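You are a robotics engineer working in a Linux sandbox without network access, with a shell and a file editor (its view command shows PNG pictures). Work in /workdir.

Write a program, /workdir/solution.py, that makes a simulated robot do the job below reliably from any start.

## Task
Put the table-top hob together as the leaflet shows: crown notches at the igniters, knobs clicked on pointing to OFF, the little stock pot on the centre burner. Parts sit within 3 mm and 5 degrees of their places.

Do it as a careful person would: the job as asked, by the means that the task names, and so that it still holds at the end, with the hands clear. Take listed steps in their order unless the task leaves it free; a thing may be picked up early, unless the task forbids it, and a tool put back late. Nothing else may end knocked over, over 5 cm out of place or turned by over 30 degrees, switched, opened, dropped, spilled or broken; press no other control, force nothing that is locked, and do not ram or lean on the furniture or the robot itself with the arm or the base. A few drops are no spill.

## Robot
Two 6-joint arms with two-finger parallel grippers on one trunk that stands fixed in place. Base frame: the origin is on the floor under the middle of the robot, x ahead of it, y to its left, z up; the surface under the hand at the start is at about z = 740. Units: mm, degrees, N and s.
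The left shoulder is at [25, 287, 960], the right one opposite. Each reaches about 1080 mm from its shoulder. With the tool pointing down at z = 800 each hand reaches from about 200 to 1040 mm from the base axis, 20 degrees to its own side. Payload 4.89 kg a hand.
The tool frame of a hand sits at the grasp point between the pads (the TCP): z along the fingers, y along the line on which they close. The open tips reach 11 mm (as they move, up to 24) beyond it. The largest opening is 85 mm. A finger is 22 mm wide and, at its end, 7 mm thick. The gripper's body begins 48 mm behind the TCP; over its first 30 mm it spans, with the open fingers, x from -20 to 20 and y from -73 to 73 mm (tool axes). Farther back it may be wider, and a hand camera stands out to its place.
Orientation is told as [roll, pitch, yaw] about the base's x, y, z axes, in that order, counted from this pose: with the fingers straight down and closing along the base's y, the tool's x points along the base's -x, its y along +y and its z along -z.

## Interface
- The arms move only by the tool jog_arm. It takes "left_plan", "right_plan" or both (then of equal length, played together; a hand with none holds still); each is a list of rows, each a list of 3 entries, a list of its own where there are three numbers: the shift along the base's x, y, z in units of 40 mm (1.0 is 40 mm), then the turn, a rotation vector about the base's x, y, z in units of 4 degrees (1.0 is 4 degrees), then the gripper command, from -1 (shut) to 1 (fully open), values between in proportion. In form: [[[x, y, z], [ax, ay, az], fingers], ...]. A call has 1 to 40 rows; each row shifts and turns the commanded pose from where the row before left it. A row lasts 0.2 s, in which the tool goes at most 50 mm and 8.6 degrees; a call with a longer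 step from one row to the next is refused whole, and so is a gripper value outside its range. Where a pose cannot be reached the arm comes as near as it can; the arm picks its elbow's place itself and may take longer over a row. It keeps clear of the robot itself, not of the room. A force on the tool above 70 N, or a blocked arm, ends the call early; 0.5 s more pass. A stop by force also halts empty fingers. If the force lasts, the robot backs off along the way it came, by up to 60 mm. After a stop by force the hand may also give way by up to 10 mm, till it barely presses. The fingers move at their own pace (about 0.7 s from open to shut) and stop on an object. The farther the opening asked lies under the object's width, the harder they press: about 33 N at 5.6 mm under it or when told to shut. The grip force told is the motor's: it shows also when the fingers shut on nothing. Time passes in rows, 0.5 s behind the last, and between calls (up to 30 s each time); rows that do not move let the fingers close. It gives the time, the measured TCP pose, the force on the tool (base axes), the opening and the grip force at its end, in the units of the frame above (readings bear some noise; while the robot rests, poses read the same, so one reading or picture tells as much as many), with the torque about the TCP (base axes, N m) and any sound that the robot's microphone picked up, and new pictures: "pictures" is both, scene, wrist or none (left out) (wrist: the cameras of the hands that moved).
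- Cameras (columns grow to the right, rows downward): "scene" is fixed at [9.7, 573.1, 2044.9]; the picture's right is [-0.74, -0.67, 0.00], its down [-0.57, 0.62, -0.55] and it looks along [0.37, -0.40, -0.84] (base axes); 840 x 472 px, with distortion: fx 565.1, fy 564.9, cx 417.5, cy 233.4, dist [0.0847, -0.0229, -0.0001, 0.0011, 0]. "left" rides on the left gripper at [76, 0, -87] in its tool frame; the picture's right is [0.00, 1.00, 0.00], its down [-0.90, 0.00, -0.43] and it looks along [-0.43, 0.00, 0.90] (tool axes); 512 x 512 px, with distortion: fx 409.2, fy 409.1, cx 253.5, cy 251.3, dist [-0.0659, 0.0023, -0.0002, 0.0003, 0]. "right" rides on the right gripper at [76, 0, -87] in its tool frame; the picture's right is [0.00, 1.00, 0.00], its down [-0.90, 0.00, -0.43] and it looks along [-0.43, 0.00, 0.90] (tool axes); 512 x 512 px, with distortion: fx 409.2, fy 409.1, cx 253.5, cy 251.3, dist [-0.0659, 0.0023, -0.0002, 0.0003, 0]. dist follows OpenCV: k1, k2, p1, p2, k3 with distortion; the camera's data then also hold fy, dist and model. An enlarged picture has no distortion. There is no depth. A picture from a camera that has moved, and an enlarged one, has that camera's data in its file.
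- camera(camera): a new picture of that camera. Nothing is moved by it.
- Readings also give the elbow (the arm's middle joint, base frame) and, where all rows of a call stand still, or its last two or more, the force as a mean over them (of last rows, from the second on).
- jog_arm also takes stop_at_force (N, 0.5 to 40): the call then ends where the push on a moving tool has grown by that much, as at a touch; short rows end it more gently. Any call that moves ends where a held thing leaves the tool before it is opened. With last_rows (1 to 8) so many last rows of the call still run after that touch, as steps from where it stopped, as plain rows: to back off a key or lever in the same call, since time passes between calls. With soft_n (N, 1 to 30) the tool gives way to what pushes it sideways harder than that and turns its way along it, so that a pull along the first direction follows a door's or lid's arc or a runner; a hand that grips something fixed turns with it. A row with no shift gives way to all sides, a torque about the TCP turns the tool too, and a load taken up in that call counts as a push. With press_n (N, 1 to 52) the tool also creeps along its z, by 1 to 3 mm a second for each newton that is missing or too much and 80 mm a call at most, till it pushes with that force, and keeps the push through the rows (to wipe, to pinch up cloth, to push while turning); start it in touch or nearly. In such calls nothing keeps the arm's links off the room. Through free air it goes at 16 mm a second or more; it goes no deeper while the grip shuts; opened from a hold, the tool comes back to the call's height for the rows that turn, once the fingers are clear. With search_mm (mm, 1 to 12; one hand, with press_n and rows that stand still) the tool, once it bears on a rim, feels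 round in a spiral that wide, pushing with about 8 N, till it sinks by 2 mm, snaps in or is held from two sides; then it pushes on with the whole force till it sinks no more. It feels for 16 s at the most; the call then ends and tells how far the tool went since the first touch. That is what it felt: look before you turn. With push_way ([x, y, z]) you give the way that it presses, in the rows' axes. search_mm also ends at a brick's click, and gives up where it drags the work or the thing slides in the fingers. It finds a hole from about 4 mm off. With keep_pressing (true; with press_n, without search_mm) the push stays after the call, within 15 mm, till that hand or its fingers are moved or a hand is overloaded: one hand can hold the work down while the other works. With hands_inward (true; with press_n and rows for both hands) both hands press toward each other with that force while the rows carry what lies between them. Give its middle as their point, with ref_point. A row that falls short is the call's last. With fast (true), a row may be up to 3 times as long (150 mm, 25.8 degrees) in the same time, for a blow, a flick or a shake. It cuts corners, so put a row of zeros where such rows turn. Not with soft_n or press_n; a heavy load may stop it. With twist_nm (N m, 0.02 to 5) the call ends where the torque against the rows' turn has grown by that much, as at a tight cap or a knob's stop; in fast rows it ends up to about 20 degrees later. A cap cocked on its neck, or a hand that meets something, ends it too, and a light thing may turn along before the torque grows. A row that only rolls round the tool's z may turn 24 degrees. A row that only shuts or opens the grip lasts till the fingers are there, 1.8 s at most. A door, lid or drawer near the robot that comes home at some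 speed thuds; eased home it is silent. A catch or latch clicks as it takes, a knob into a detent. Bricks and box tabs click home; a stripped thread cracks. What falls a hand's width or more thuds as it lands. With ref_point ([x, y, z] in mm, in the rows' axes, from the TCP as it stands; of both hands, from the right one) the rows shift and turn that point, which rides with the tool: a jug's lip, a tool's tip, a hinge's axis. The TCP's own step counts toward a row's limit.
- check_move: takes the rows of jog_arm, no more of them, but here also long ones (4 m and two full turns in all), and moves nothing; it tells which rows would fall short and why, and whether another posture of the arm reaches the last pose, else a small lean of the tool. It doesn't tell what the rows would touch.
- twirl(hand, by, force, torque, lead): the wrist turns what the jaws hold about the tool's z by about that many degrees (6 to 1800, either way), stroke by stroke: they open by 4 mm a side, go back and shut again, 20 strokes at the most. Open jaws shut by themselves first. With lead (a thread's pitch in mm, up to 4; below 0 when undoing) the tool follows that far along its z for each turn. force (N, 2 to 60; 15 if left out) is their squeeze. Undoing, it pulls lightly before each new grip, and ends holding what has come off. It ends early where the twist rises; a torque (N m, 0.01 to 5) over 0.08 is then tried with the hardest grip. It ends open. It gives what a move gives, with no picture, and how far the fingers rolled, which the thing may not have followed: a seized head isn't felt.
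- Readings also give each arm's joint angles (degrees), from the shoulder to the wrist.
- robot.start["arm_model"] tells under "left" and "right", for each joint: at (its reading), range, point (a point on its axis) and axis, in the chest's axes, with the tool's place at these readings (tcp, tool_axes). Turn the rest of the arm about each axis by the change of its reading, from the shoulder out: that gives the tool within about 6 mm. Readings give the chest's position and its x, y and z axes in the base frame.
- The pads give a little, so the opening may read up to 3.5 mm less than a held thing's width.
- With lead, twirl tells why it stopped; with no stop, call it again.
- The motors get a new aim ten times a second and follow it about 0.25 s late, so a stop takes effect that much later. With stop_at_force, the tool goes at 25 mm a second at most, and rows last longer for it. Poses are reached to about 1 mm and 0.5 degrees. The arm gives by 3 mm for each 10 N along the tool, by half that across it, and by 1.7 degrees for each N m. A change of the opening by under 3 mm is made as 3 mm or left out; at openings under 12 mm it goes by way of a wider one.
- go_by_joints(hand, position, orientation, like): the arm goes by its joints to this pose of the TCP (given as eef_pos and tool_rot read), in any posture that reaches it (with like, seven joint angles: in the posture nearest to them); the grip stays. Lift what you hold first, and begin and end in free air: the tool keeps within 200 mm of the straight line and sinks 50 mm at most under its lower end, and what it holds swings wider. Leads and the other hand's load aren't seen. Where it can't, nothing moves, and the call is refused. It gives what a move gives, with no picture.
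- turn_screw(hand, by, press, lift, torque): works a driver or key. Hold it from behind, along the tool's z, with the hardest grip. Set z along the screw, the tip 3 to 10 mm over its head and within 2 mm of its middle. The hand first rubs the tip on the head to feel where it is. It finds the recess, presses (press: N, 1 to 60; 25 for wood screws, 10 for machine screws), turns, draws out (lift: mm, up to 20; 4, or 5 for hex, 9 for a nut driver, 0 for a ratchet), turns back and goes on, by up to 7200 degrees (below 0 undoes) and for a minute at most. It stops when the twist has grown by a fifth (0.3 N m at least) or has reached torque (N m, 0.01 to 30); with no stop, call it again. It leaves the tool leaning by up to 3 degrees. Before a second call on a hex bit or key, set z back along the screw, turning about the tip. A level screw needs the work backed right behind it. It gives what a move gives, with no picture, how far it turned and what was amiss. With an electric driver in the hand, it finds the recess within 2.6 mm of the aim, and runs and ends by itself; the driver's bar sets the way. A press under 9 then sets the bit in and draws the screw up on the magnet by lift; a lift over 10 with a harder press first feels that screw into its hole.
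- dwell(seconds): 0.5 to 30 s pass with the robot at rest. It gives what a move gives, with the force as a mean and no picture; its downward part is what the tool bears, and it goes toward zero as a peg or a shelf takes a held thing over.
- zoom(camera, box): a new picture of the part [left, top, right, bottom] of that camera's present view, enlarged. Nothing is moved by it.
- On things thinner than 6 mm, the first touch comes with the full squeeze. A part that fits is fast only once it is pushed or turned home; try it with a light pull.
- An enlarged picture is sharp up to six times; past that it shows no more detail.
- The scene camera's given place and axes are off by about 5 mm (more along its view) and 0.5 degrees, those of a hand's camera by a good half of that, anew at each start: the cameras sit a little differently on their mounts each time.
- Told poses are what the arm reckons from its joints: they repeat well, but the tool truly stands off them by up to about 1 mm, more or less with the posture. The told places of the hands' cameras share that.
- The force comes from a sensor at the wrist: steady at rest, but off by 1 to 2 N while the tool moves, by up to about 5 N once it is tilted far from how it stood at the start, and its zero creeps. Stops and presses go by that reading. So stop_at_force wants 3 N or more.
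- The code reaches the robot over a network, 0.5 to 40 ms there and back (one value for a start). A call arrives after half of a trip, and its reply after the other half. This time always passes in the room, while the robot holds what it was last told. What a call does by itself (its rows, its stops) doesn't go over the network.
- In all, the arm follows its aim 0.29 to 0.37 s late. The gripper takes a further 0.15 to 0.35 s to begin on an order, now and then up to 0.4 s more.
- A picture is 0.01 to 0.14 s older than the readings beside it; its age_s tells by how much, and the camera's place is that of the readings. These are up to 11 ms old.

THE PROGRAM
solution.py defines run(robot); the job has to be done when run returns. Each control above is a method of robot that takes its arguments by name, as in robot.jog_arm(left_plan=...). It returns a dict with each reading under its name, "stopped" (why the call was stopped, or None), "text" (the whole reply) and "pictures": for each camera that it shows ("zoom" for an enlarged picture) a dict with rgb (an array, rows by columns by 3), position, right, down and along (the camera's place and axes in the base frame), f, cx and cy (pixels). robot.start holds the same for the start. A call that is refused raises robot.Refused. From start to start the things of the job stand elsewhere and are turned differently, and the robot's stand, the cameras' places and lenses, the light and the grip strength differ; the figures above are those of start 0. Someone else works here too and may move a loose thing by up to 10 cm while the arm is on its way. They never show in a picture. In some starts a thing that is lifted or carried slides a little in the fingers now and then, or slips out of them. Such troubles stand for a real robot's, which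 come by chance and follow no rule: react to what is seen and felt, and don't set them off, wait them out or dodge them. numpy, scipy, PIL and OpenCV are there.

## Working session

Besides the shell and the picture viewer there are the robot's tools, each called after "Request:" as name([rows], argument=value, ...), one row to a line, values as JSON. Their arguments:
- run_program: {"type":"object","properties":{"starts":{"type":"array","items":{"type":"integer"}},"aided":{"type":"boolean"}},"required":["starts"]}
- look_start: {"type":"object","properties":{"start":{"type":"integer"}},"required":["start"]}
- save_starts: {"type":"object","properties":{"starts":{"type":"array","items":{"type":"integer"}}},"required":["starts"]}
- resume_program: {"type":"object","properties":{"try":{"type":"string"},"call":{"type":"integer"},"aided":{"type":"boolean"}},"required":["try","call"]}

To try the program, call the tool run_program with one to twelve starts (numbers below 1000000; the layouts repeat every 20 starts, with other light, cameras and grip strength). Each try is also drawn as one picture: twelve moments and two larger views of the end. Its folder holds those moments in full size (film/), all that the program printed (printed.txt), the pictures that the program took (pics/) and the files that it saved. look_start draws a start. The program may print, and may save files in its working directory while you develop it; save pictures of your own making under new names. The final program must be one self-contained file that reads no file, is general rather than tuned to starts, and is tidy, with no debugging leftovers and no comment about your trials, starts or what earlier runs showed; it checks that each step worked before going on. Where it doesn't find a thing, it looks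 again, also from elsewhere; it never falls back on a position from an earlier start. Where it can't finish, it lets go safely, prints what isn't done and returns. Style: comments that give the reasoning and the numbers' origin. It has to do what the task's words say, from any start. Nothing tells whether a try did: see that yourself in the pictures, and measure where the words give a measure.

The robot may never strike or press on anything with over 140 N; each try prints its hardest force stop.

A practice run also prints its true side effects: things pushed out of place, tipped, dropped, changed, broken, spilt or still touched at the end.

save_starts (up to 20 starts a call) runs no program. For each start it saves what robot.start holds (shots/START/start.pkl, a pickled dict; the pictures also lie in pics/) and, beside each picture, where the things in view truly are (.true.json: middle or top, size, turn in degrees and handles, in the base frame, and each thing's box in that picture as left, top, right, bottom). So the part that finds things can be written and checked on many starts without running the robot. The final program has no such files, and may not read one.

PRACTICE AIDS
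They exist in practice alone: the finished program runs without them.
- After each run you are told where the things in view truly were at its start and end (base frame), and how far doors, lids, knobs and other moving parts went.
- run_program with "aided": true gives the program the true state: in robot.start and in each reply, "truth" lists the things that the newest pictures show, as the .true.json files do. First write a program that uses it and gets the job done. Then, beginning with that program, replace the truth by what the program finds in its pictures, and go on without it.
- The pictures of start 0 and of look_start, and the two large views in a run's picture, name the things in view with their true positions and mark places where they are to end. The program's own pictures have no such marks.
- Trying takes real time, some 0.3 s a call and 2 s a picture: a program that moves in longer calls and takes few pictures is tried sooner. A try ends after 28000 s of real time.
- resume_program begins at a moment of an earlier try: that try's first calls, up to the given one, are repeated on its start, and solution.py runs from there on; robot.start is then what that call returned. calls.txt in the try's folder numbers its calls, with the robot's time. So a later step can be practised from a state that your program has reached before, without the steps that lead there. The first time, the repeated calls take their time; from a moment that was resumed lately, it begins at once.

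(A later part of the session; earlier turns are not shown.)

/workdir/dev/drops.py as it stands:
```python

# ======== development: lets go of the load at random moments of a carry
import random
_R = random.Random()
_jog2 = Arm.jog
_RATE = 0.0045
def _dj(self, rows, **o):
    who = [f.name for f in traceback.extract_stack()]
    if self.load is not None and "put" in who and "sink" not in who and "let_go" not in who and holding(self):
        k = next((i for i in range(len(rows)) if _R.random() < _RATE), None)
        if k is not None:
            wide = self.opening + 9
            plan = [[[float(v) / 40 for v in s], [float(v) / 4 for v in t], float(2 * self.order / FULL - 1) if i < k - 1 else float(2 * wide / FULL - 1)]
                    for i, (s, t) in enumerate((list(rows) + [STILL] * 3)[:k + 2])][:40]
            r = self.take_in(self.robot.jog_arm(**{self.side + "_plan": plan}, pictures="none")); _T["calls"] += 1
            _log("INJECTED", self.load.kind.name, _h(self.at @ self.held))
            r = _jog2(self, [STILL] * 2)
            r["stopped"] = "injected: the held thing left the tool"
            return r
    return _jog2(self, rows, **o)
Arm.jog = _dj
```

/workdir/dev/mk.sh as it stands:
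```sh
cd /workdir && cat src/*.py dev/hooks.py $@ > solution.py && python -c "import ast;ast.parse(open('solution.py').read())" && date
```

Request:
run_program(starts=[148,149,150,151,152,153,154,155,156,157,158,159])

```text
start 148: the program ran to its end; ended at 1270 s after 644 calls; force stops 0; side effects: none; picture: runs/038_start148/film.png
truly, at the start (base frame, mm): table-top hob middle [555.0, -30.0, 781.0], turned -90.0 degrees; small burner crown middle [610.0, -457.0, 758.0], turned -20.0 degrees; small burner cover middle [695.0, -363.0, 755.0], turned -90.0 degrees; medium burner crown middle [610.0, -363.0, 758.0], turned 140.0 degrees; medium burner cover middle [695.0, -457.0, 755.0], turned -90.0 degrees; big burner crown middle [441.0, 315.0, 758.0], turned -130.0 degrees; ring burner cover middle [613.0, 340.0, 755.0], turned -90.0 degrees; inner burner crown middle [707.0, 385.0, 758.0], turned -90.0 degrees; inner burner cover middle [707.0, 300.0, 755.0], turned -90.0 degrees; side grate middle [863.0, 251.0, 767.0], turned 170.0 degrees; ringed centre grate middle [825.0, -205.0, 771.0], turned -90.0 degrees; side grate middle [825.0, -8.0, 771.0], turned -90.0 degrees; knob bezel middle [455.0, -481.0, 753.0], turned -6.0 degrees; knob bezel middle [649.0, -569.0, 744.0], turned 180.0 degrees; knob bezel middle [469.0, -572.0, 744.0], turned -87.0 degrees; little stock pot middle [853.0, -441.0, 803.0], turned -98.0 degrees
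truly, at the end (base frame, mm): table-top hob middle [555.0, -30.0, 781.0], turned -90.0 degrees; small burner crown middle [588.0, 138.0, 816.0], turned -90.0 degrees; small burner cover middle [588.0, 138.0, 826.0], turned -75.0 degrees; medium burner crown middle [588.0, -196.0, 816.0], turned -90.0 degrees; medium burner cover middle [588.0, -197.0, 826.0], turned -90.0 degrees; inner burner cover middle [588.0, -30.0, 831.0], turned -90.0 degrees; side grate middle [589.0, 137.0, 825.0], turned 90.0 degrees; ringed centre grate middle [589.0, -30.0, 825.0], turned -90.0 degrees; side grate middle [588.0, -196.0, 825.0], turned -90.0 degrees; knob bezel middle [443.0, 137.0, 807.0], turned 180.0 degrees; little stock pot middle [588.0, -29.0, 911.0], turned -90.0 degrees; brass control knob middle [443.0, 137.0, 827.0], turned -88.0 degrees
The hob is put together.
t 1270 cpu 146

start 149: the program ran to its end; ended at 1093 s after 565 calls; force stops 0; side effects: none; picture: runs/038_start149/film.png
truly, at the start (base frame, mm): table-top hob middle [605.0, 20.0, 781.0], turned -90.0 degrees; small burner crown middle [734.0, -412.0, 758.0], turned 6.0 degrees; small burner cover middle [758.0, -301.0, 755.0], turned 103.0 degrees; medium burner crown middle [660.0, -313.0, 758.0], turned 140.0 degrees; medium burner cover middle [500.0, -543.0, 746.0], turned 171.0 degrees; big burner crown middle [527.0, 390.0, 758.0], turned 70.0 degrees; ring burner cover middle [663.0, 390.0, 755.0], turned -90.0 degrees; inner burner crown middle [757.0, 435.0, 758.0], turned -90.0 degrees; inner burner cover middle [757.0, 350.0, 755.0], turned -90.0 degrees; side grate middle [875.0, 217.0, 771.0], turned -90.0 degrees; ringed centre grate middle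 [875.0, -155.0, 771.0], turned -90.0 degrees; side grate middle [875.0, 42.0, 771.0], turned -90.0 degrees; knob bezel middle [573.0, -291.0, 753.0], turned -90.0 degrees; knob bezel middle [600.0, -504.0, 744.0], turned -93.0 degrees; knob bezel middle [693.0, -539.0, 744.0], turned -22.0 degrees; little stock pot middle [904.0, -387.0, 803.0], turned -91.0 degrees
truly, at the end (base frame, mm): table-top hob middle [605.0, 20.0, 781.0], turned -90.0 degrees; medium burner crown middle [639.0, -147.0, 816.0], turned -90.0 degrees; medium burner cover middle [638.0, -147.0, 826.0], turned 171.0 degrees; big burner crown middle [638.0, 20.0, 816.0], turned -90.0 degrees; ring burner cover middle [638.0, 20.0, 826.0], turned -121.0 degrees; inner burner crown middle [638.0, 20.0, 821.0], turned -105.0 degrees; inner burner cover middle [639.0, 20.0, 831.0], turned -90.0 degrees; side grate middle [638.0, 187.0, 825.0], turned -90.0 degrees; ringed centre grate middle [638.0, 19.0, 825.0], turned -90.0 degrees; side grate middle [638.0, -146.0, 825.0], turned 90.0 degrees; knob bezel middle [494.0, -147.0, 807.0], turned -75.0 degrees; knob bezel middle [494.0, 20.0, 807.0], turned -77.0 degrees; knob bezel middle [493.0, 187.0, 807.0], turned -6.0 degrees; little stock pot middle [637.0, 21.0, 911.0], turned -90.0 degrees; brass control knob middle [493.0, 187.0, 827.0], turned -90.0 degrees; brass control knob middle [493.0, 20.0, 827.0], turned -90.0 degrees
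The hob is put together.
t 1093 cpu 119

start 150: the program ran to its end; ended at 1098 s after 567 calls; force stops 0; side effects: none; picture: runs/038_start150/film.png
truly, at the start (base frame, mm): table-top hob middle [555.0, 70.0, 781.0], turned -90.0 degrees; small burner crown middle [610.0, -357.0, 758.0], turned -20.0 degrees; small burner cover middle [698.0, -286.0, 755.0], turned 71.0 degrees; medium burner crown middle [610.0, -263.0, 758.0], turned 140.0 degrees; medium burner cover middle [596.0, -487.0, 746.0], turned -23.0 degrees; big burner crown middle [446.0, 432.0, 758.0], turned 10.0 degrees; ring burner cover middle [613.0, 440.0, 755.0], turned -90.0 degrees; inner burner crown middle [707.0, 485.0, 758.0], turned -90.0 degrees; inner burner cover middle [873.0, 453.0, 746.0], turned 127.0 degrees; side grate middle [825.0, 267.0, 771.0], turned -90.0 degrees; ringed centre grate middle [840.0, -107.0, 771.0], turned 0.0 degrees; side grate middle [825.0, 92.0, 771.0], turned -90.0 degrees; knob bezel middle [523.0, -241.0, 753.0], turned -90.0 degrees; knob bezel middle [486.0, -480.0, 744.0], turned 13.0 degrees; knob bezel middle [523.0, -379.0, 753.0], turned -90.0 degrees; little stock pot middle [857.0, -365.0, 803.0], turned -81.0 degrees
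truly, at the end (base frame, mm): table-top hob middle [555.0, 70.0, 781.0], turned -90.0 degrees; small burner crown middle [588.0, 237.0, 816.0], turned -90.0 degrees; small burner cover middle [589.0, 237.0, 826.0], turned 87.0 degrees; medium burner crown middle [588.0, -97.0, 816.0], turned -90.0 degrees; medium burner cover middle [588.0, -96.0, 826.0], turned -23.0 degrees; big burner crown middle [588.0, 70.0, 816.0], turned -91.0 degrees; ring burner cover middle [588.0, 70.0, 826.0], turned -89.0 degrees; inner burner crown middle [589.0, 70.0, 821.0], turned -90.0 degrees; side grate middle [588.0, 238.0, 825.0], turned -90.0 degrees; ringed centre grate middle [589.0, 70.0, 825.0], turned 90.0 degrees; side grate middle [589.0, -96.0, 825.0], turned -90.0 degrees; knob bezel middle [444.0, 70.0, 807.0], turned -105.0 degrees; knob bezel middle [443.0, 238.0, 807.0], turned 44.0 degrees; little stock pot middle [589.0, 70.0, 911.0], turned -90.0 degrees; brass control knob middle [443.0, 237.0, 827.0], turned -90.0 degrees; brass control knob middle [443.0, 70.0, 827.0], turned -90.0 degrees
The hob is put together.
t 1098 cpu 125

start 151: the program ran to its end; ended at 1135 s after 590 calls; force stops 0; side effects: none; picture: runs/038_start151/film.png
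truly, at the start (base frame, mm): table-top hob middle [655.0, 170.0, 781.0], turned -90.0 degrees; small burner crown middle [694.0, -259.0, 758.0], turned 72.0 degrees; small burner cover middle [810.0, -145.0, 755.0], turned 17.0 degrees; medium burner crown middle [710.0, -163.0, 758.0], turned 140.0 degrees; medium burner cover middle [795.0, -257.0, 755.0], turned -90.0 degrees; big burner crown middle [548.0, 529.0, 758.0], turned -133.0 degrees; ring burner cover middle [713.0, 540.0, 755.0], turned -90.0 degrees; inner burner crown middle [807.0, 585.0, 758.0], turned -90.0 degrees; inner burner cover middle [904.0, 549.0, 746.0], turned 135.0 degrees; side grate middle [925.0, 367.0, 771.0], turned -90.0 degrees; ringed centre grate middle [925.0, -5.0, 771.0], turned -90.0 degrees; side grate middle [925.0, 192.0, 771.0], turned -90.0 degrees; knob bezel middle [623.0, -141.0, 753.0], turned -90.0 degrees; knob bezel middle [585.0, -297.0, 753.0], turned 10.0 degrees; knob bezel middle [770.0, -371.0, 744.0], turned 137.0 degrees; little stock pot middle [954.0, -256.0, 803.0], turned -94.0 degrees
truly, at the end (base frame, mm): table-top hob middle [655.0, 170.0, 781.0], turned -90.0 degrees; small burner crown middle [688.0, 337.0, 816.0], turned -90.0 degrees; small burner cover middle [688.0, 337.0, 826.0], turned 47.0 degrees; medium burner crown middle [688.0, 3.0, 816.0], turned -90.0 degrees; medium burner cover middle [689.0, 3.0, 826.0], turned -90.0 degrees; big burner crown middle [688.0, 170.0, 816.0], turned -90.0 degrees; ring burner cover middle [688.0, 170.0, 826.0], turned -90.0 degrees; inner burner crown middle [689.0, 170.0, 821.0], turned -90.0 degrees; inner burner cover middle [689.0, 169.0, 831.0], turned 120.0 degrees; side grate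 middle [688.0, 2.0, 825.0], turned -90.0 degrees; ringed centre grate middle [688.0, 169.0, 825.0], turned -90.0 degrees; side grate middle [689.0, 336.0, 825.0], turned -90.0 degrees; little stock pot middle [688.0, 171.0, 911.0], turned -91.0 degrees
The hob is put together.
t 1135 cpu 130

start 152: the program ran to its end; ended at 1121 s after 572 calls; force stops 0; side effects: none; picture: runs/038_start152/film.png
truly, at the start (base frame, mm): table-top hob middle [655.0, 170.0, 781.0], turned -90.0 degrees; small burner crown middle [710.0, -257.0, 758.0], turned -20.0 degrees; small burner cover middle [644.0, -366.0, 746.0], turned -125.0 degrees; medium burner crown middle [710.0, -163.0, 758.0], turned 140.0 degrees; medium burner cover middle [795.0, -257.0, 755.0], turned -90.0 degrees; big burner crown middle [577.0, 540.0, 758.0], turned 70.0 degrees; ring burner cover middle [713.0, 540.0, 755.0], turned -90.0 degrees; inner burner crown middle [807.0, 585.0, 758.0], turned -90.0 degrees; inner burner cover middle [807.0, 500.0, 755.0], turned -90.0 degrees; side grate middle [960.0, 528.0, 767.0], turned 12.0 degrees; ringed centre grate middle [925.0, -5.0, 771.0], turned -90.0 degrees; side grate middle [925.0, 192.0, 771.0], turned -90.0 degrees; knob bezel middle [530.0, -395.0, 744.0], turned 52.0 degrees; knob bezel middle [633.0, -243.0, 753.0], turned -176.0 degrees; knob bezel middle [784.0, -325.0, 749.0], turned 7.0 degrees; little stock pot middle [967.0, -257.0, 803.0], turned -97.0 degrees
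truly, at the end (base frame, mm): table-top hob middle [655.0, 170.0, 781.0], turned -90.0 degrees; small burner crown middle [689.0, 337.0, 816.0], turned -90.0 degrees; small burner cover middle [689.0, 337.0, 826.0], turned -95.0 degrees; medium burner crown middle [688.0, 3.0, 816.0], turned -90.0 degrees; medium burner cover middle [688.0, 3.0, 826.0], turned -90.0 degrees; big burner crown middle [688.0, 170.0, 816.0], turned -90.0 degrees; ring burner cover middle [688.0, 171.0, 826.0], turned -121.0 degrees; inner burner crown middle [688.0, 171.0, 821.0], turned -91.0 degrees; inner burner cover middle [688.0, 171.0, 831.0], turned -90.0 degrees; side grate middle [688.0, 337.0, 825.0], turned 90.0 degrees; ringed centre grate middle [689.0, 169.0, 825.0], turned -90.0 degrees; side grate middle [689.0, 4.0, 825.0], turned 90.0 degrees; knob bezel middle [543.0, 3.0, 807.0], turned 52.0 degrees; knob bezel middle [544.0, 337.0, 807.0], turned -161.0 degrees; knob bezel middle [543.0, 170.0, 807.0], turned 37.0 degrees; little stock pot middle [688.0, 169.0, 911.0], turned -90.0 degrees
The hob is put together.
t 1121 cpu 123

start 153: the program ran to its end; ended at 1175 s after 587 calls; force stops 0; side effects: none; picture: runs/038_start153/film.png
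truly, at the start (base frame, mm): table-top hob middle [505.0, -30.0, 781.0], turned -90.0 degrees; small burner crown middle [628.0, -582.0, 749.0], turned -14.0 degrees; small burner cover middle [484.0, -580.0, 746.0], turned -45.0 degrees; medium burner crown middle [560.0, -363.0, 758.0], turned 140.0 degrees; medium burner cover middle [645.0, -457.0, 755.0], turned -90.0 degrees; big burner crown middle [412.0, 370.0, 758.0], turned -119.0 degrees; ring burner cover middle [563.0, 340.0, 755.0], turned -90.0 degrees; inner burner crown middle [657.0, 385.0, 758.0], turned -90.0 degrees; inner burner cover middle [777.0, 336.0, 746.0], turned 172.0 degrees; side grate middle [775.0, 167.0, 771.0], turned -90.0 degrees; ringed centre grate middle [775.0, -205.0, 771.0], turned -90.0 degrees; side grate middle [775.0, -8.0, 771.0], turned -90.0 degrees; knob bezel middle [473.0, -341.0, 753.0], turned -90.0 degrees; knob bezel middle [473.0, -410.0, 753.0], turned -90.0 degrees; knob bezel middle [396.0, -579.0, 744.0], turned -54.0 degrees; little stock pot middle [791.0, -466.0, 803.0], turned -88.0 degrees
truly, at the end (base frame, mm): table-top hob middle [505.0, -30.0, 781.0], turned -90.0 degrees; small burner crown middle [539.0, 137.0, 816.0], turned -90.0 degrees; small burner cover middle [539.0, 137.0, 826.0], turned -30.0 degrees; medium burner crown middle [538.0, -197.0, 816.0], turned -90.0 degrees; medium burner cover middle [539.0, -197.0, 826.0], turned -90.0 degrees; ring burner cover middle [538.0, -30.0, 826.0], turned -90.0 degrees; inner burner cover middle [539.0, -30.0, 831.0], turned 142.0 degrees; side grate middle [539.0, 138.0, 825.0], turned -90.0 degrees; ringed centre grate middle [539.0, -30.0, 825.0], turned -90.0 degrees;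 side grate middle [538.0, -197.0, 825.0], turned -90.0 degrees; knob bezel middle [393.0, 137.0, 807.0], turned -10.0 degrees; little stock pot middle [539.0, -30.0, 911.0], turned -90.0 degrees; brass control knob middle [393.0, 137.0, 827.0], turned -90.0 degrees
small crown: stopped in row 14 (right hand): the held thing left the tool; the commanded pose is now the measured one
The hob is put together.
t 1175 cpu 125

start 154: the program ran to its end; ended at 1103 s after 563 calls; force stops 0; side effects: none; picture: runs/038_start154/film.png
truly, at the start (base frame, mm): table-top hob middle [555.0, 120.0, 781.0], turned -90.0 degrees; small burner crown middle [683.0, -411.0, 749.0], turned -87.0 degrees; small burner cover middle [695.0, -213.0, 755.0], turned -90.0 degrees; medium burner crown middle [610.0, -213.0, 758.0], turned 140.0 degrees; medium burner cover middle [695.0, -307.0, 755.0], turned -90.0 degrees; big burner crown middle [434.0, 473.0, 758.0], turned 163.0 degrees; ring burner cover middle [613.0, 490.0, 755.0], turned -90.0 degrees; inner burner crown middle [707.0, 535.0, 758.0], turned -90.0 degrees; inner burner cover middle [707.0, 450.0, 755.0], turned -90.0 degrees; side grate middle [825.0, 317.0, 771.0], turned -90.0 degrees; ringed centre grate middle [840.0, -59.0, 771.0], turned -86.0 degrees; side grate middle [825.0, 142.0, 771.0], turned -90.0 degrees; knob bezel middle [469.0, -433.0, 744.0], turned -44.0 degrees; knob bezel middle [593.0, -437.0, 744.0], turned -77.0 degrees; knob bezel middle [589.0, -348.0, 753.0], turned -149.0 degrees; little stock pot middle [844.0, -295.0, 803.0], turned -93.0 degrees
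truly, at the end (base frame, mm): table-top hob middle [555.0, 120.0, 781.0], turned -90.0 degrees; small burner crown middle [588.0, 287.0, 816.0], turned -90.0 degrees; small burner cover middle [588.0, 287.0, 826.0], turned -90.0 degrees; big burner crown middle [588.0, 120.0, 816.0], turned -90.0 degrees; inner burner cover middle [589.0, 120.0, 831.0], turned -105.0 degrees; side grate middle [587.0, 287.0, 825.0], turned -90.0 degrees; ringed centre grate middle [589.0, 120.0, 825.0], turned -90.0 degrees; side grate middle [588.0, -47.0, 825.0], turned -90.0 degrees; knob bezel middle [444.0, 120.0, 807.0], turned -29.0 degrees; knob bezel middle [443.0, 287.0, 807.0], turned -47.0 degrees; knob bezel middle [444.0, -47.0, 807.0], turned -134.0 degrees; little stock pot middle [589.0, 121.0, 911.0], turned -90.0 degrees; brass control knob middle [443.0, 120.0, 827.0], turned -90.0 degrees; brass control knob middle [443.0, 287.0, 827.0], turned -90.0 degrees; brass control knob middle [443.0, -47.0, 827.0], turned -90.0 degrees
The hob is put together.
t 1103 cpu 116

start 155: the program ran to its end; ended at 1347 s after 649 calls; force stops 0; side effects: none; picture: runs/038_start155/film.png
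truly, at the start (base frame, mm): table-top hob middle [655.0, 70.0, 781.0], turned -90.0 degrees; small burner crown middle [710.0, -357.0, 758.0], turned -20.0 degrees; small burner cover middle [587.0, -330.0, 755.0], turned -138.0 degrees; medium burner crown middle [710.0, -263.0, 758.0], turned 140.0 degrees; medium burner cover middle [795.0, -357.0, 755.0], turned -90.0 degrees; big burner crown middle [552.0, 450.0, 758.0], turned -144.0 degrees; ring burner cover middle [713.0, 440.0, 755.0], turned -90.0 degrees; inner burner crown middle [807.0, 485.0, 758.0], turned -90.0 degrees; inner burner cover middle [913.0, 435.0, 746.0], turned 6.0 degrees; side grate middle [925.0, 267.0, 771.0], turned -90.0 degrees; ringed centre grate middle [925.0, -105.0, 771.0], turned -90.0 degrees; side grate middle [925.0, 92.0, 771.0], turned -90.0 degrees; knob bezel middle [830.0, -479.0, 744.0], turned 156.0 degrees; knob bezel middle [536.0, -461.0, 744.0], turned 27.0 degrees; knob bezel middle [758.0, -487.0, 744.0], turned 90.0 degrees; little stock pot middle [957.0, -347.0, 803.0], turned -88.0 degrees
truly, at the end (base frame, mm): table-top hob middle [655.0, 70.0, 781.0], turned -90.0 degrees; small burner crown middle [689.0, 238.0, 816.0], turned -93.0 degrees; small burner cover middle [689.0, 237.0, 826.0], turned -92.0 degrees; medium burner crown middle [689.0, -98.0, 816.0], turned -90.0 degrees; medium burner cover middle [689.0, -97.0, 826.0], turned -90.0 degrees; big burner crown middle [689.0, 71.0, 816.0], turned -90.0 degrees; ring burner cover middle [689.0, 72.0, 826.0], turned -90.0 degrees; inner burner crown middle [688.0, 70.0, 821.0], turned -105.0 degrees; side grate middle [689.0, 238.0, 825.0], turned -90.0 degrees; ringed centre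 grate middle [688.0, 71.0, 825.0], turned -90.0 degrees; side grate middle [687.0, -96.0, 825.0], turned -90.0 degrees; knob bezel middle [543.0, 237.0, 807.0], turned -178.0 degrees; knob bezel middle [543.0, -97.0, 807.0], turned 44.0 degrees; knob bezel middle [543.0, 71.0, 807.0], turned 120.0 degrees; little stock pot middle [689.0, 71.0, 911.0], turned -91.0 degrees; brass control knob middle [543.0, 237.0, 827.0], turned -90.0 degrees
pot: stopped in row 36 (right hand): the held thing left the tool; the commanded pose is now the measured one
The hob is put together.
t 1347 cpu 194

start 156: the program ran to its end; ended at 1384 s after 686 calls; force stops 0; side effects: none; picture: runs/038_start156/film.png
truly, at the start (base frame, mm): table-top hob middle [555.0, 20.0, 781.0], turned -90.0 degrees; small burner crown middle [610.0, -407.0, 758.0], turned -20.0 degrees; small burner cover middle [700.0, -342.0, 755.0], turned 71.0 degrees; medium burner crown middle [610.0, -313.0, 758.0], turned 140.0 degrees; medium burner cover middle [704.0, -428.0, 755.0], turned -6.0 degrees; big burner crown middle [472.0, 354.0, 758.0], turned 173.0 degrees; ring burner cover middle [613.0, 390.0, 755.0], turned -90.0 degrees; inner burner crown middle [707.0, 435.0, 758.0], turned -90.0 degrees; inner burner cover middle [863.0, 431.0, 746.0], turned -25.0 degrees; side grate middle [825.0, 217.0, 771.0], turned -90.0 degrees; ringed centre grate middle [825.0, -155.0, 771.0], turned -90.0 degrees; side grate middle [825.0, 42.0, 771.0], turned -90.0 degrees; knob bezel middle [523.0, -291.0, 753.0], turned -90.0 degrees; knob bezel middle [635.0, -534.0, 744.0], turned -45.0 degrees; knob bezel middle [513.0, -439.0, 753.0], turned -14.0 degrees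; little stock pot middle [879.0, -400.0, 803.0], turned -97.0 degrees
truly, at the end (base frame, mm): table-top hob middle [555.0, 20.0, 781.0], turned -90.0 degrees; small burner crown middle [589.0, 187.0, 816.0], turned -90.0 degrees; small burner cover middle [589.0, 187.0, 826.0], turned 66.0 degrees; medium burner crown middle [588.0, -146.0, 816.0], turned -90.0 degrees; medium burner cover middle [588.0, -147.0, 826.0], turned 6.0 degrees; big burner crown middle [588.0, 20.0, 816.0], turned -90.0 degrees; ring burner cover middle [588.0, 20.0, 826.0], turned -89.0 degrees; inner burner crown middle [589.0, 20.0, 821.0], turned -90.0 degrees; side grate middle [588.0, 186.0, 825.0], turned -90.0 degrees; ringed centre grate middle [589.0, 20.0, 825.0], turned -90.0 degrees; side grate middle [588.0, -147.0, 825.0], turned -90.0 degrees; knob bezel middle [444.0, 20.0, 807.0], turned -75.0 degrees; knob bezel middle [443.0, 188.0, 807.0], turned -15.0 degrees; knob bezel middle [443.0, -147.0, 807.0], turned 15.0 degrees; little stock pot middle [588.0, 19.0, 911.0], turned -90.0 degrees; brass control knob middle [443.0, 20.0, 827.0], turned -90.0 degrees
inner crown: the fingers met something
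inner cover: stopped in row 10 (left hand): the held thing left the tool; the commanded pose is now the measured one
right knob: stopped in row 36 (right hand): the held thing left the tool; the commanded pose is now the measured one
right knob: stopped in row 8 (left hand): the held thing left the tool; the commanded pose is now the measured one
The hob is put together.
t 1384 cpu 204

start 157: the program ran to its end; ended at 1175 s after 602 calls; force stops 0; side effects: none; picture: runs/038_start157/film.png
truly, at the start (base frame, mm): table-top hob middle [555.0, 70.0, 781.0], turned -90.0 degrees; small burner crown middle [610.0, -357.0, 758.0], turned -20.0 degrees; small burner cover middle [701.0, -255.0, 755.0], turned -4.0 degrees; medium burner crown middle [610.0, -263.0, 758.0], turned 140.0 degrees; medium burner cover middle [695.0, -357.0, 755.0], turned -90.0 degrees; big burner crown middle [461.0, 450.0, 758.0], turned -120.0 degrees; ring burner cover middle [613.0, 440.0, 755.0], turned -90.0 degrees; inner burner crown middle [707.0, 485.0, 758.0], turned -90.0 degrees; inner burner cover middle [801.0, 443.0, 746.0], turned 121.0 degrees; side grate middle [825.0, 267.0, 771.0], turned -90.0 degrees; ringed centre grate middle [825.0, -105.0, 771.0], turned -90.0 degrees; side grate middle [825.0, 92.0, 771.0], turned -90.0 degrees; knob bezel middle [520.0, -233.0, 753.0], turned -2.0 degrees; knob bezel middle [523.0, -310.0, 753.0], turned -90.0 degrees; knob bezel middle [694.0, -471.0, 744.0], turned 17.0 degrees; little stock pot middle [871.0, -366.0, 803.0], turned -70.0 degrees
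truly, at the end (base frame, mm): table-top hob middle [555.0, 70.0, 781.0], turned -90.0 degrees; small burner crown middle [588.0, 237.0, 816.0], turned -87.0 degrees; small burner cover middle [588.0, 236.0, 826.0], turned -4.0 degrees; medium burner crown middle [588.0, -97.0, 816.0], turned -90.0 degrees; medium burner cover middle [589.0, -97.0, 826.0], turned -75.0 degrees; big burner crown middle [589.0, 70.0, 816.0], turned -93.0 degrees; ring burner cover middle [589.0, 70.0, 826.0], turned -90.0 degrees; inner burner cover middle [589.0, 70.0, 831.0], turned 106.0 degrees; side grate middle [587.0, 236.0, 825.0], turned -90.0 degrees; ringed centre grate middle [589.0, 70.0, 825.0], turned -89.0 degrees; side grate middle [589.0, -96.0, 825.0], turned -90.0 degrees; knob bezel middle [443.0, 70.0, 807.0], turned -75.0 degrees; knob bezel middle [443.0, 237.0, 807.0], turned 32.0 degrees; little stock pot middle [588.0, 70.0, 911.0], turned -90.0 degrees; brass control knob middle [443.0, 70.0, 827.0], turned -90.0 degrees; brass control knob middle [443.0, 237.0, 827.0], turned -91.0 degrees
small crown: stopped in row 5 (right hand): the held thing left the tool; the commanded pose is now the measured one
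The hob is put together.
t 1175 cpu 137

start 158: the program ran to its end; ended at 1368 s after 660 calls; force stops 0; side effects: none; picture: runs/038_start158/film.png
truly, at the start (base frame, mm): table-top hob middle [555.0, 20.0, 781.0], turned -90.0 degrees; small burner crown middle [572.0, -432.0, 758.0], turned 178.0 degrees; small burner cover middle [664.0, -541.0, 746.0], turned 107.0 degrees; medium burner crown middle [610.0, -313.0, 758.0], turned 140.0 degrees; medium burner cover middle [695.0, -407.0, 755.0], turned -90.0 degrees; big burner crown middle [454.0, 383.0, 758.0], turned -69.0 degrees; ring burner cover middle [613.0, 390.0, 755.0], turned -90.0 degrees; inner burner crown middle [707.0, 435.0, 758.0], turned -90.0 degrees; inner burner cover middle [799.0, 447.0, 746.0], turned 155.0 degrees; side grate middle [878.0, 232.0, 767.0], turned 1.0 degrees; ringed centre grate middle [825.0, -155.0, 771.0], turned -90.0 degrees; side grate middle [825.0, 42.0, 771.0], turned -90.0 degrees; knob bezel middle [523.0, -291.0, 753.0], turned -90.0 degrees; knob bezel middle [698.0, -282.0, 753.0], turned 172.0 degrees; knob bezel middle [539.0, -514.0, 744.0], turned -132.0 degrees; little stock pot middle [868.0, -400.0, 803.0], turned -100.0 degrees
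truly, at the end (base frame, mm): table-top hob middle [555.0, 20.0, 781.0], turned -90.0 degrees; small burner crown middle [588.0, 187.0, 816.0], turned -90.0 degrees; small burner cover middle [588.0, 187.0, 826.0], turned 132.0 degrees; medium burner crown middle [588.0, -147.0, 816.0], turned -90.0 degrees; medium burner cover middle [588.0, -147.0, 826.0], turned -90.0 degrees; big burner crown middle [588.0, 20.0, 816.0], turned -89.0 degrees; ring burner cover middle [588.0, 20.0, 826.0], turned -88.0 degrees; inner burner crown middle [589.0, 20.0, 821.0], turned -120.0 degrees; inner burner cover middle [589.0, 20.0, 831.0], turned 140.0 degrees; side grate middle [589.0, 188.0, 825.0], turned -90.0 degrees; ringed centre grate middle [589.0, 20.0, 825.0], turned -90.0 degrees; side grate middle [589.0, -146.0, 825.0], turned -90.0 degrees; knob bezel middle [443.0, 187.0, 807.0], turned -131.0 degrees; little stock pot middle [589.0, 20.0, 911.0], turned -93.0 degrees; brass control knob middle [443.0, 187.0, 827.0], turned -90.0 degrees
medium crown: it sits askew
middle bezel: stopped in row 26 (right hand): the held thing left the tool; the commanded pose is now the measured one
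right knob: it isn't where it was
The hob is put together.
t 1368 cpu 175

start 159: the program ran to its end; ended at 1151 s after 583 calls; force stops 0; side effects: none; picture: runs/038_start159/film.png
truly, at the start (base frame, mm): table-top hob middle [655.0, 20.0, 781.0], turned -90.0 degrees; small burner crown middle [710.0, -407.0, 758.0], turned -20.0 degrees; small burner cover middle [817.0, -501.0, 746.0], turned -90.0 degrees; medium burner crown middle [710.0, -313.0, 758.0], turned 140.0 degrees; medium burner cover middle [795.0, -407.0, 755.0], turned -90.0 degrees; big burner crown middle [536.0, 368.0, 758.0], turned -42.0 degrees; ring burner cover middle [713.0, 390.0, 755.0], turned -90.0 degrees; inner burner crown middle [807.0, 435.0, 758.0], turned -90.0 degrees; inner burner cover middle [1039.0, 371.0, 746.0], turned -159.0 degrees; side grate middle [925.0, 217.0, 771.0], turned -90.0 degrees; ringed centre grate middle [925.0, -155.0, 771.0], turned -90.0 degrees; side grate middle [925.0, 42.0, 771.0], turned -90.0 degrees; knob bezel middle [623.0, -291.0, 753.0], turned -90.0 degrees; knob bezel middle [799.0, -321.0, 753.0], turned -152.0 degrees; knob bezel middle [559.0, -526.0, 744.0], turned -112.0 degrees; little stock pot middle [972.0, -413.0, 803.0], turned -89.0 degrees
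truly, at the end (base frame, mm): table-top hob middle [655.0, 20.0, 781.0], turned -90.0 degrees; small burner crown middle [688.0, 187.0, 816.0], turned -90.0 degrees; small burner cover middle [688.0, 188.0, 826.0], turned -91.0 degrees; medium burner crown middle [688.0, -147.0, 816.0], turned -90.0 degrees; medium burner cover middle [688.0, -147.0, 826.0], turned -90.0 degrees; big burner crown middle [688.0, 21.0, 816.0], turned -90.0 degrees; ring burner cover middle [689.0, 20.0, 826.0], turned -90.0 degrees; inner burner cover middle [688.0, 20.0, 831.0], turned -174.0 degrees; side grate middle [688.0, 187.0, 825.0], turned -90.0 degrees; ringed centre grate middle [689.0, 20.0, 825.0], turned -90.0 degrees; side grate middle [687.0, -146.0, 825.0], turned -90.0 degrees; knob bezel middle [543.0, -146.0, 807.0], turned -105.0 degrees; knob bezel middle [543.0, 20.0, 807.0], turned -121.0 degrees; knob bezel middle [543.0, 187.0, 807.0], turned -97.0 degrees; little stock pot middle [688.0, 21.0, 911.0], turned -90.0 degrees; brass control knob middle [543.0, 20.0, 827.0], turned -90.0 degrees
The hob is put together.
t 1151 cpu 125
```

```bash
cd /workdir; grep -H "FOLLOW" runs/038_*/log.txt | cut -c6-120; for s in 155 157 158; do echo == $s; grep "RESULT.*\(crown\|pot\|ring\)" runs/038_start$s/log.txt | cut -c1-120; done; grep -h "jog.* 2 {}" runs/038_start148/log.txt | awk '{print $(NF-3), $(NF-1)}' | tr '\n' ';'; echo; grep -A14 "PLAN big crown" runs/038_start157/log.txt | cut -c1-220; grep -B1 -A22 "PLAN pot" runs/038_start158/log.txt | cut -c1-200
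```

```text
038_start153/log.txt:[243 393s] FOLLOW right [0. 0. 0.] y0.0 t0.0
038_start155/log.txt:[618 1234s] FOLLOW right [0. 0. 0.] y-0.0 t0.0
038_start156/log.txt:[200 277s] FOLLOW left [-0.  0.  0.] y0.0 t0.0
038_start156/log.txt:[314 515s] FOLLOW left [-0.  0.  0.] y0.0 t0.0
038_start156/log.txt:[601 1149s] FOLLOW right [0. 0. 0.] y-0.0 t0.0
038_start156/log.txt:[634 1240s] FOLLOW left [-0.  0.  0.] y0.0 t0.0
038_start157/log.txt:[281 445s] FOLLOW right [0. 0. 0.] y-0.0 t0.0
038_start158/log.txt:[491 970s] FOLLOW right [-0.  0.  0.] y0.0 t0.0
038_start158/log.txt:[609 1217s] FOLLOW right [-0.  0.  0.] y0.0 t0.0
== 155
[240 355s] RESULT big crown [0.56 1.54 0.32] y-0.3 t0.2 s0.81 None
[263 403s] RESULT inner crown [-0.22 -0.3   0.26] y-14.7 t0.2 s0.72 None
[284 452s] RESULT medium crown [ 0.95 -0.39 -0.37] y-0.2 t0.1 s0.84 None
[307 510s] RESULT small crown [0.27 0.86 0.32] y-3.4 t0.1 s0.83 None
[328 559s] RESULT ring cover [0.77 2.09 0.04] y-0.0 t0.2 s0.86 None
[648 1337s] RESULT pot [0.43 1.16 0.11] y179.6 t0.1 s0.76 None
== 157
[209 297s] RESULT big crown [ 0.67 -0.21  0.05] y-2.8 t0.2 s0.84 None
[230 338s] RESULT inner crown [ 0.55 -0.18  0.9 ] y-14.6 t0.2 s0.71 None
[251 386s] RESULT medium crown [0.43 0.21 0.43] y-0.7 t0.2 s0.79 None
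[287 462s] RESULT small crown [ 0.25 -0.44  0.09] y2.7 t0.2 s0.85 None
[308 508s] RESULT ring cover [ 1.36 -0.08 -0.32] y-0.1 t0.2 s0.84 None
[601 1164s] RESULT pot [-0.18  0.16  0.07] y0.2 t0.2 s0.67 None
== 158
[201 316s] RESULT big crown [ 0.12 -0.13  0.06] y0.5 t0.2 s0.82 None
[223 365s] RESULT inner crown [ 0.41 -0.28 -0.4 ] y-29.9 t0.1 s0.64 None
[244 415s] RESULT medium crown [0.03 0.1  0.32] y-7.0 t0.2 s0.80 it sits askew
[244 415s] RESULT medium crown [0.03 0.1  0.32] y-7.0 t0.2 s0.80 it sits askew
[266 460s] RESULT medium crown [-0.47 -0.37  0.08] y-0.0 t0.1 s0.75 None
[288 512s] RESULT small crown [-0.19 -0.1   0.07] y-1.7 t0.2 s0.78 None
[309 559s] RESULT ring cover [ 0.01 -0.23 -0.82] y-0.0 t0.1 s0.80 None
[659 1356s] RESULT pot [ 0.53  0.39 -0.29] y176.5 t0.2 s0.71 None
16.8 30.0;22.5 0.0;32.7 30.0;38.4 0.1;54.0 29.6;60.3 0.1;42.3 28.7;48.0 0.1;21.9 30.5;27.6 0.1;38.1 28.1;43.5 0.1;57.9 27.9;63.9 0.0;48.0 28.3;54.0 0.0;56.4 31.8;62.7 0.0;70.5 31.7;76.8 0.1;33.9 25.3;39.3 0.0;44.4 31.8;50.7 0.3;44.7 26.4;50.7 0.0;45.3 28.4;51.3 0.0;9.9 30.9;15.9 0.0;9.9 32.1;15.9 0.0;9.9 31.8;15.9 0.0;9.9 31.9;15.9 0.4;6.9 32.0;12.3 0.1;
[186 246s] PLAN big crown -> big crown left [-127.02  380.    -53.46] y-29.6 t0.2 grip [28.99 28.99 35.75] y135.0 t0.0 turn 0 merit 18.5 cpu 1.6
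[189 256s]   fit take [189] [-127.12  379.97  -53.84] y-29.6 t0.2 d [-0.06 -0.08 -0.38] [-0.  0.  0.] s0.78
[190 259s]   jog left 13 {'stop_at_force': 6} [-87.58 391.17  -3.55] y105.2 t0.2 F [-0.1, -0.2, 0.1] w 26.8 g 0.1 []
[191 261s]   jog left 7 {'stop_at_force': 6} [-87.83 390.99 -17.65] y105.6 t0.2 F [0.3, -0.1, 0.2] w 26.8 g 0.1 []
[192 263s]   jog left 2 {} [-87.83 390.89 -17.65] y105.7 t0.2 F [0.0, -0.6, 1.7] w 16.7 g 43.6 []
[194 265s]   fit <genexpr> [194] [-127.04  380.38  -36.4 ] y-30.0 t0.5 d [-0.16  0.05 -0.14] [ 0.   0.  -0.3] s0.79
[194 265s]   fit <genexpr> [194] [-127.02  380.35  -36.37] y-30.0 t0.7 d [-0.12  0.03 -0.11] [ 0.  -0.2 -0.4] s0.83
[194 265s]   held [  0.28  41.01 -36.16] y-135.7 t0.0 moved [ 0.15  0.08 -0.14] [-0.   0.  -0.3]
[194 265s]   route [array([-127.,  380.,  -36.]), array([-95., 346., -36.]), array([-95.,  39., -36.]), array([-40.,  39.,  32.])]
[196 273s]   jog left 2 {'stop_at_force': 10} [-11.17  68.43  68.54] y135.6 t0.0 F [0.1, -0.1, -3.9] w 16.7 g 43.8 []
[197 273s]   fit <genexpr> [197] [-38.88  39.43  30.25] y0.4 t0.0 d [ 1.15  0.13 -2.13] [ 0.  -0.   0.4] s0.41
[197 273s]   fit <genexpr> [197] [-38.59  40.49  26.1 ] y0.0 t4.1 d [0.31 0.03 0.21] [-1.1  0.3  0.1] s0.80
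[197 273s]   held [  0.08  39.16 -42.44] y-135.6 t4.0 moved [-0.2  -1.85 -6.27] [-4.   0.6  0. ]
[198 273s]   fit sight_seat [198] [0.29 0.24 3.99] y0.1 t0.2 d [-0.1  -0.11  0.17] [-0.  0. -0.] s0.88
[200 277s]   jog left 2 {'stop_at_force': 10} [30.34 29.95 72.16] y136.0 t4.0 F [0.1, 0.2, -3.8] w 16.7 g 43.7 []
[640 1312s] RESULT right knob [-0.13 -0.11  0.86] y-0.3 t0.2 s0.79 None
[640 1312s] PLAN pot -> pot right [ 281.05 -419.88  -62.15] y169.9 t0.2 grip [ 57.04 -47.86 117.07] y-130.0 t7.0 turn -180 merit 19.3 cpu 0.5
[642 1318s]   fit take [642] [ 281.14 -420.36  -61.7 ] y169.9 t0.3 d [-0.18  0.46  0.44] [-0.   0.1 -0. ] s0.74
[643 1322s]   jog right 13 {'stop_at_force': 6} [ 231.27 -362.33   69.29] y39.7 t7.0 F [-0.1, -0.7, 0.2] w 17.9 g 0.0 []
[644 1324s]   jog right 7 {'stop_at_force': 6} [ 232.62 -362.45   54.79] y39.7 t7.5 F [0.5, -0.4, 0.5] w 17.9 g 0.1 []
[645 1325s]   jog right 2 {} [ 232.72 -362.25   55.29] y40.1 t6.9 F [1.1, 0.1, 0.9] w 7.0 g 40.8 []
[647 1327s]   fit <genexpr> [647] [ 278.74 -421.54  -31.53] y169.1 t0.5 d [ 1.71 -0.16  0.56] [-0.  -0.3 -0.6] s0.65
[647 1327s]   fit <genexpr> [647] [ 278.89 -421.66  -32.06] y169.7 t0.7 d [ 0.36 -1.69  1.03] [-0.1  0.1 -0.1] s0.77
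[647 1327s]   held [  -2.51  -59.83 -125.04] y128.9 t6.6 moved [-0.93  1.23  0.17] [-0.   0.  -0.9]
[649 1336s]   fit <genexpr> [649] [-3.02  1.2  72.14] y179.5 t1.1 d [ 3.18 -1.24 -0.42] [ 0.3 -1.4 -0.4] s0.42
[649 1336s]   fit <genexpr> [649] [-2.84  0.36 67.63] y179.9 t0.7 d [-0.62  0.    0.51] [ 0.6  0.7 -0. ] s0.86
[649 1336s]   held [  -4.12  -56.66 -129.64] y127.6 t7.7 moved [-1.61  3.17 -4.59] [ 1.1  0.2 -1.2]
[651 1340s]   jog right 5 {'stop_at_force': 6} [-55.82  47.84 185.33] y52.5 t7.8 F [0.4, -1.0, -6.6] w 5.5 g 40.0 []
[652 1341s]   jog right 5 {'stop_at_force': 6} [-56.59  47.23 177.72] y52.0 t7.5 F [0.1, -0.5, -7.3] w 5.5 g 39.9 []
[652 1341s]   goal [-56.12  47.61 165.9 ] y52.4 t7.7 now off [-0.44 -0.4  11.83] [ 0.4 -0.  -0.4]
[653 1344s]   jog right 11 {'stop_at_force': 7} [-55.75  47.61 165.73] y52.5 t7.8 F [0.6, -0.8, -5.3] w 5.5 g 39.5 ["stopped in row 11 (right hand): the force on the tool changed by as much as was ask
[653 1344s]   SUNK pot off [ 0.36  0.   -0.17] [ 0.  -0.2  0.1]
[654 1346s]   jog right 2 {} [-55.75  47.61 165.83] y52.5 t7.8 F [0.2, -1.1, -0.3] w 12.1 g 0.0 []
[659 1356s]   refine pot [657, 659] [ 0.8   0.2  44.95] y-179.9 t0.2 -> [ 0.4   0.5  44.68] y176.5 t0.1 s0.70 e458
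[659 1356s] RESULT pot [ 0.53  0.39 -0.29] y176.5 t0.2 s0.71 None
[660 1368s] PRINT The hob is put together.
```

```bash
cd /workdir && sh dev/mk.sh dev/drops.py
```

```text
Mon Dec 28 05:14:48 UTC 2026
```

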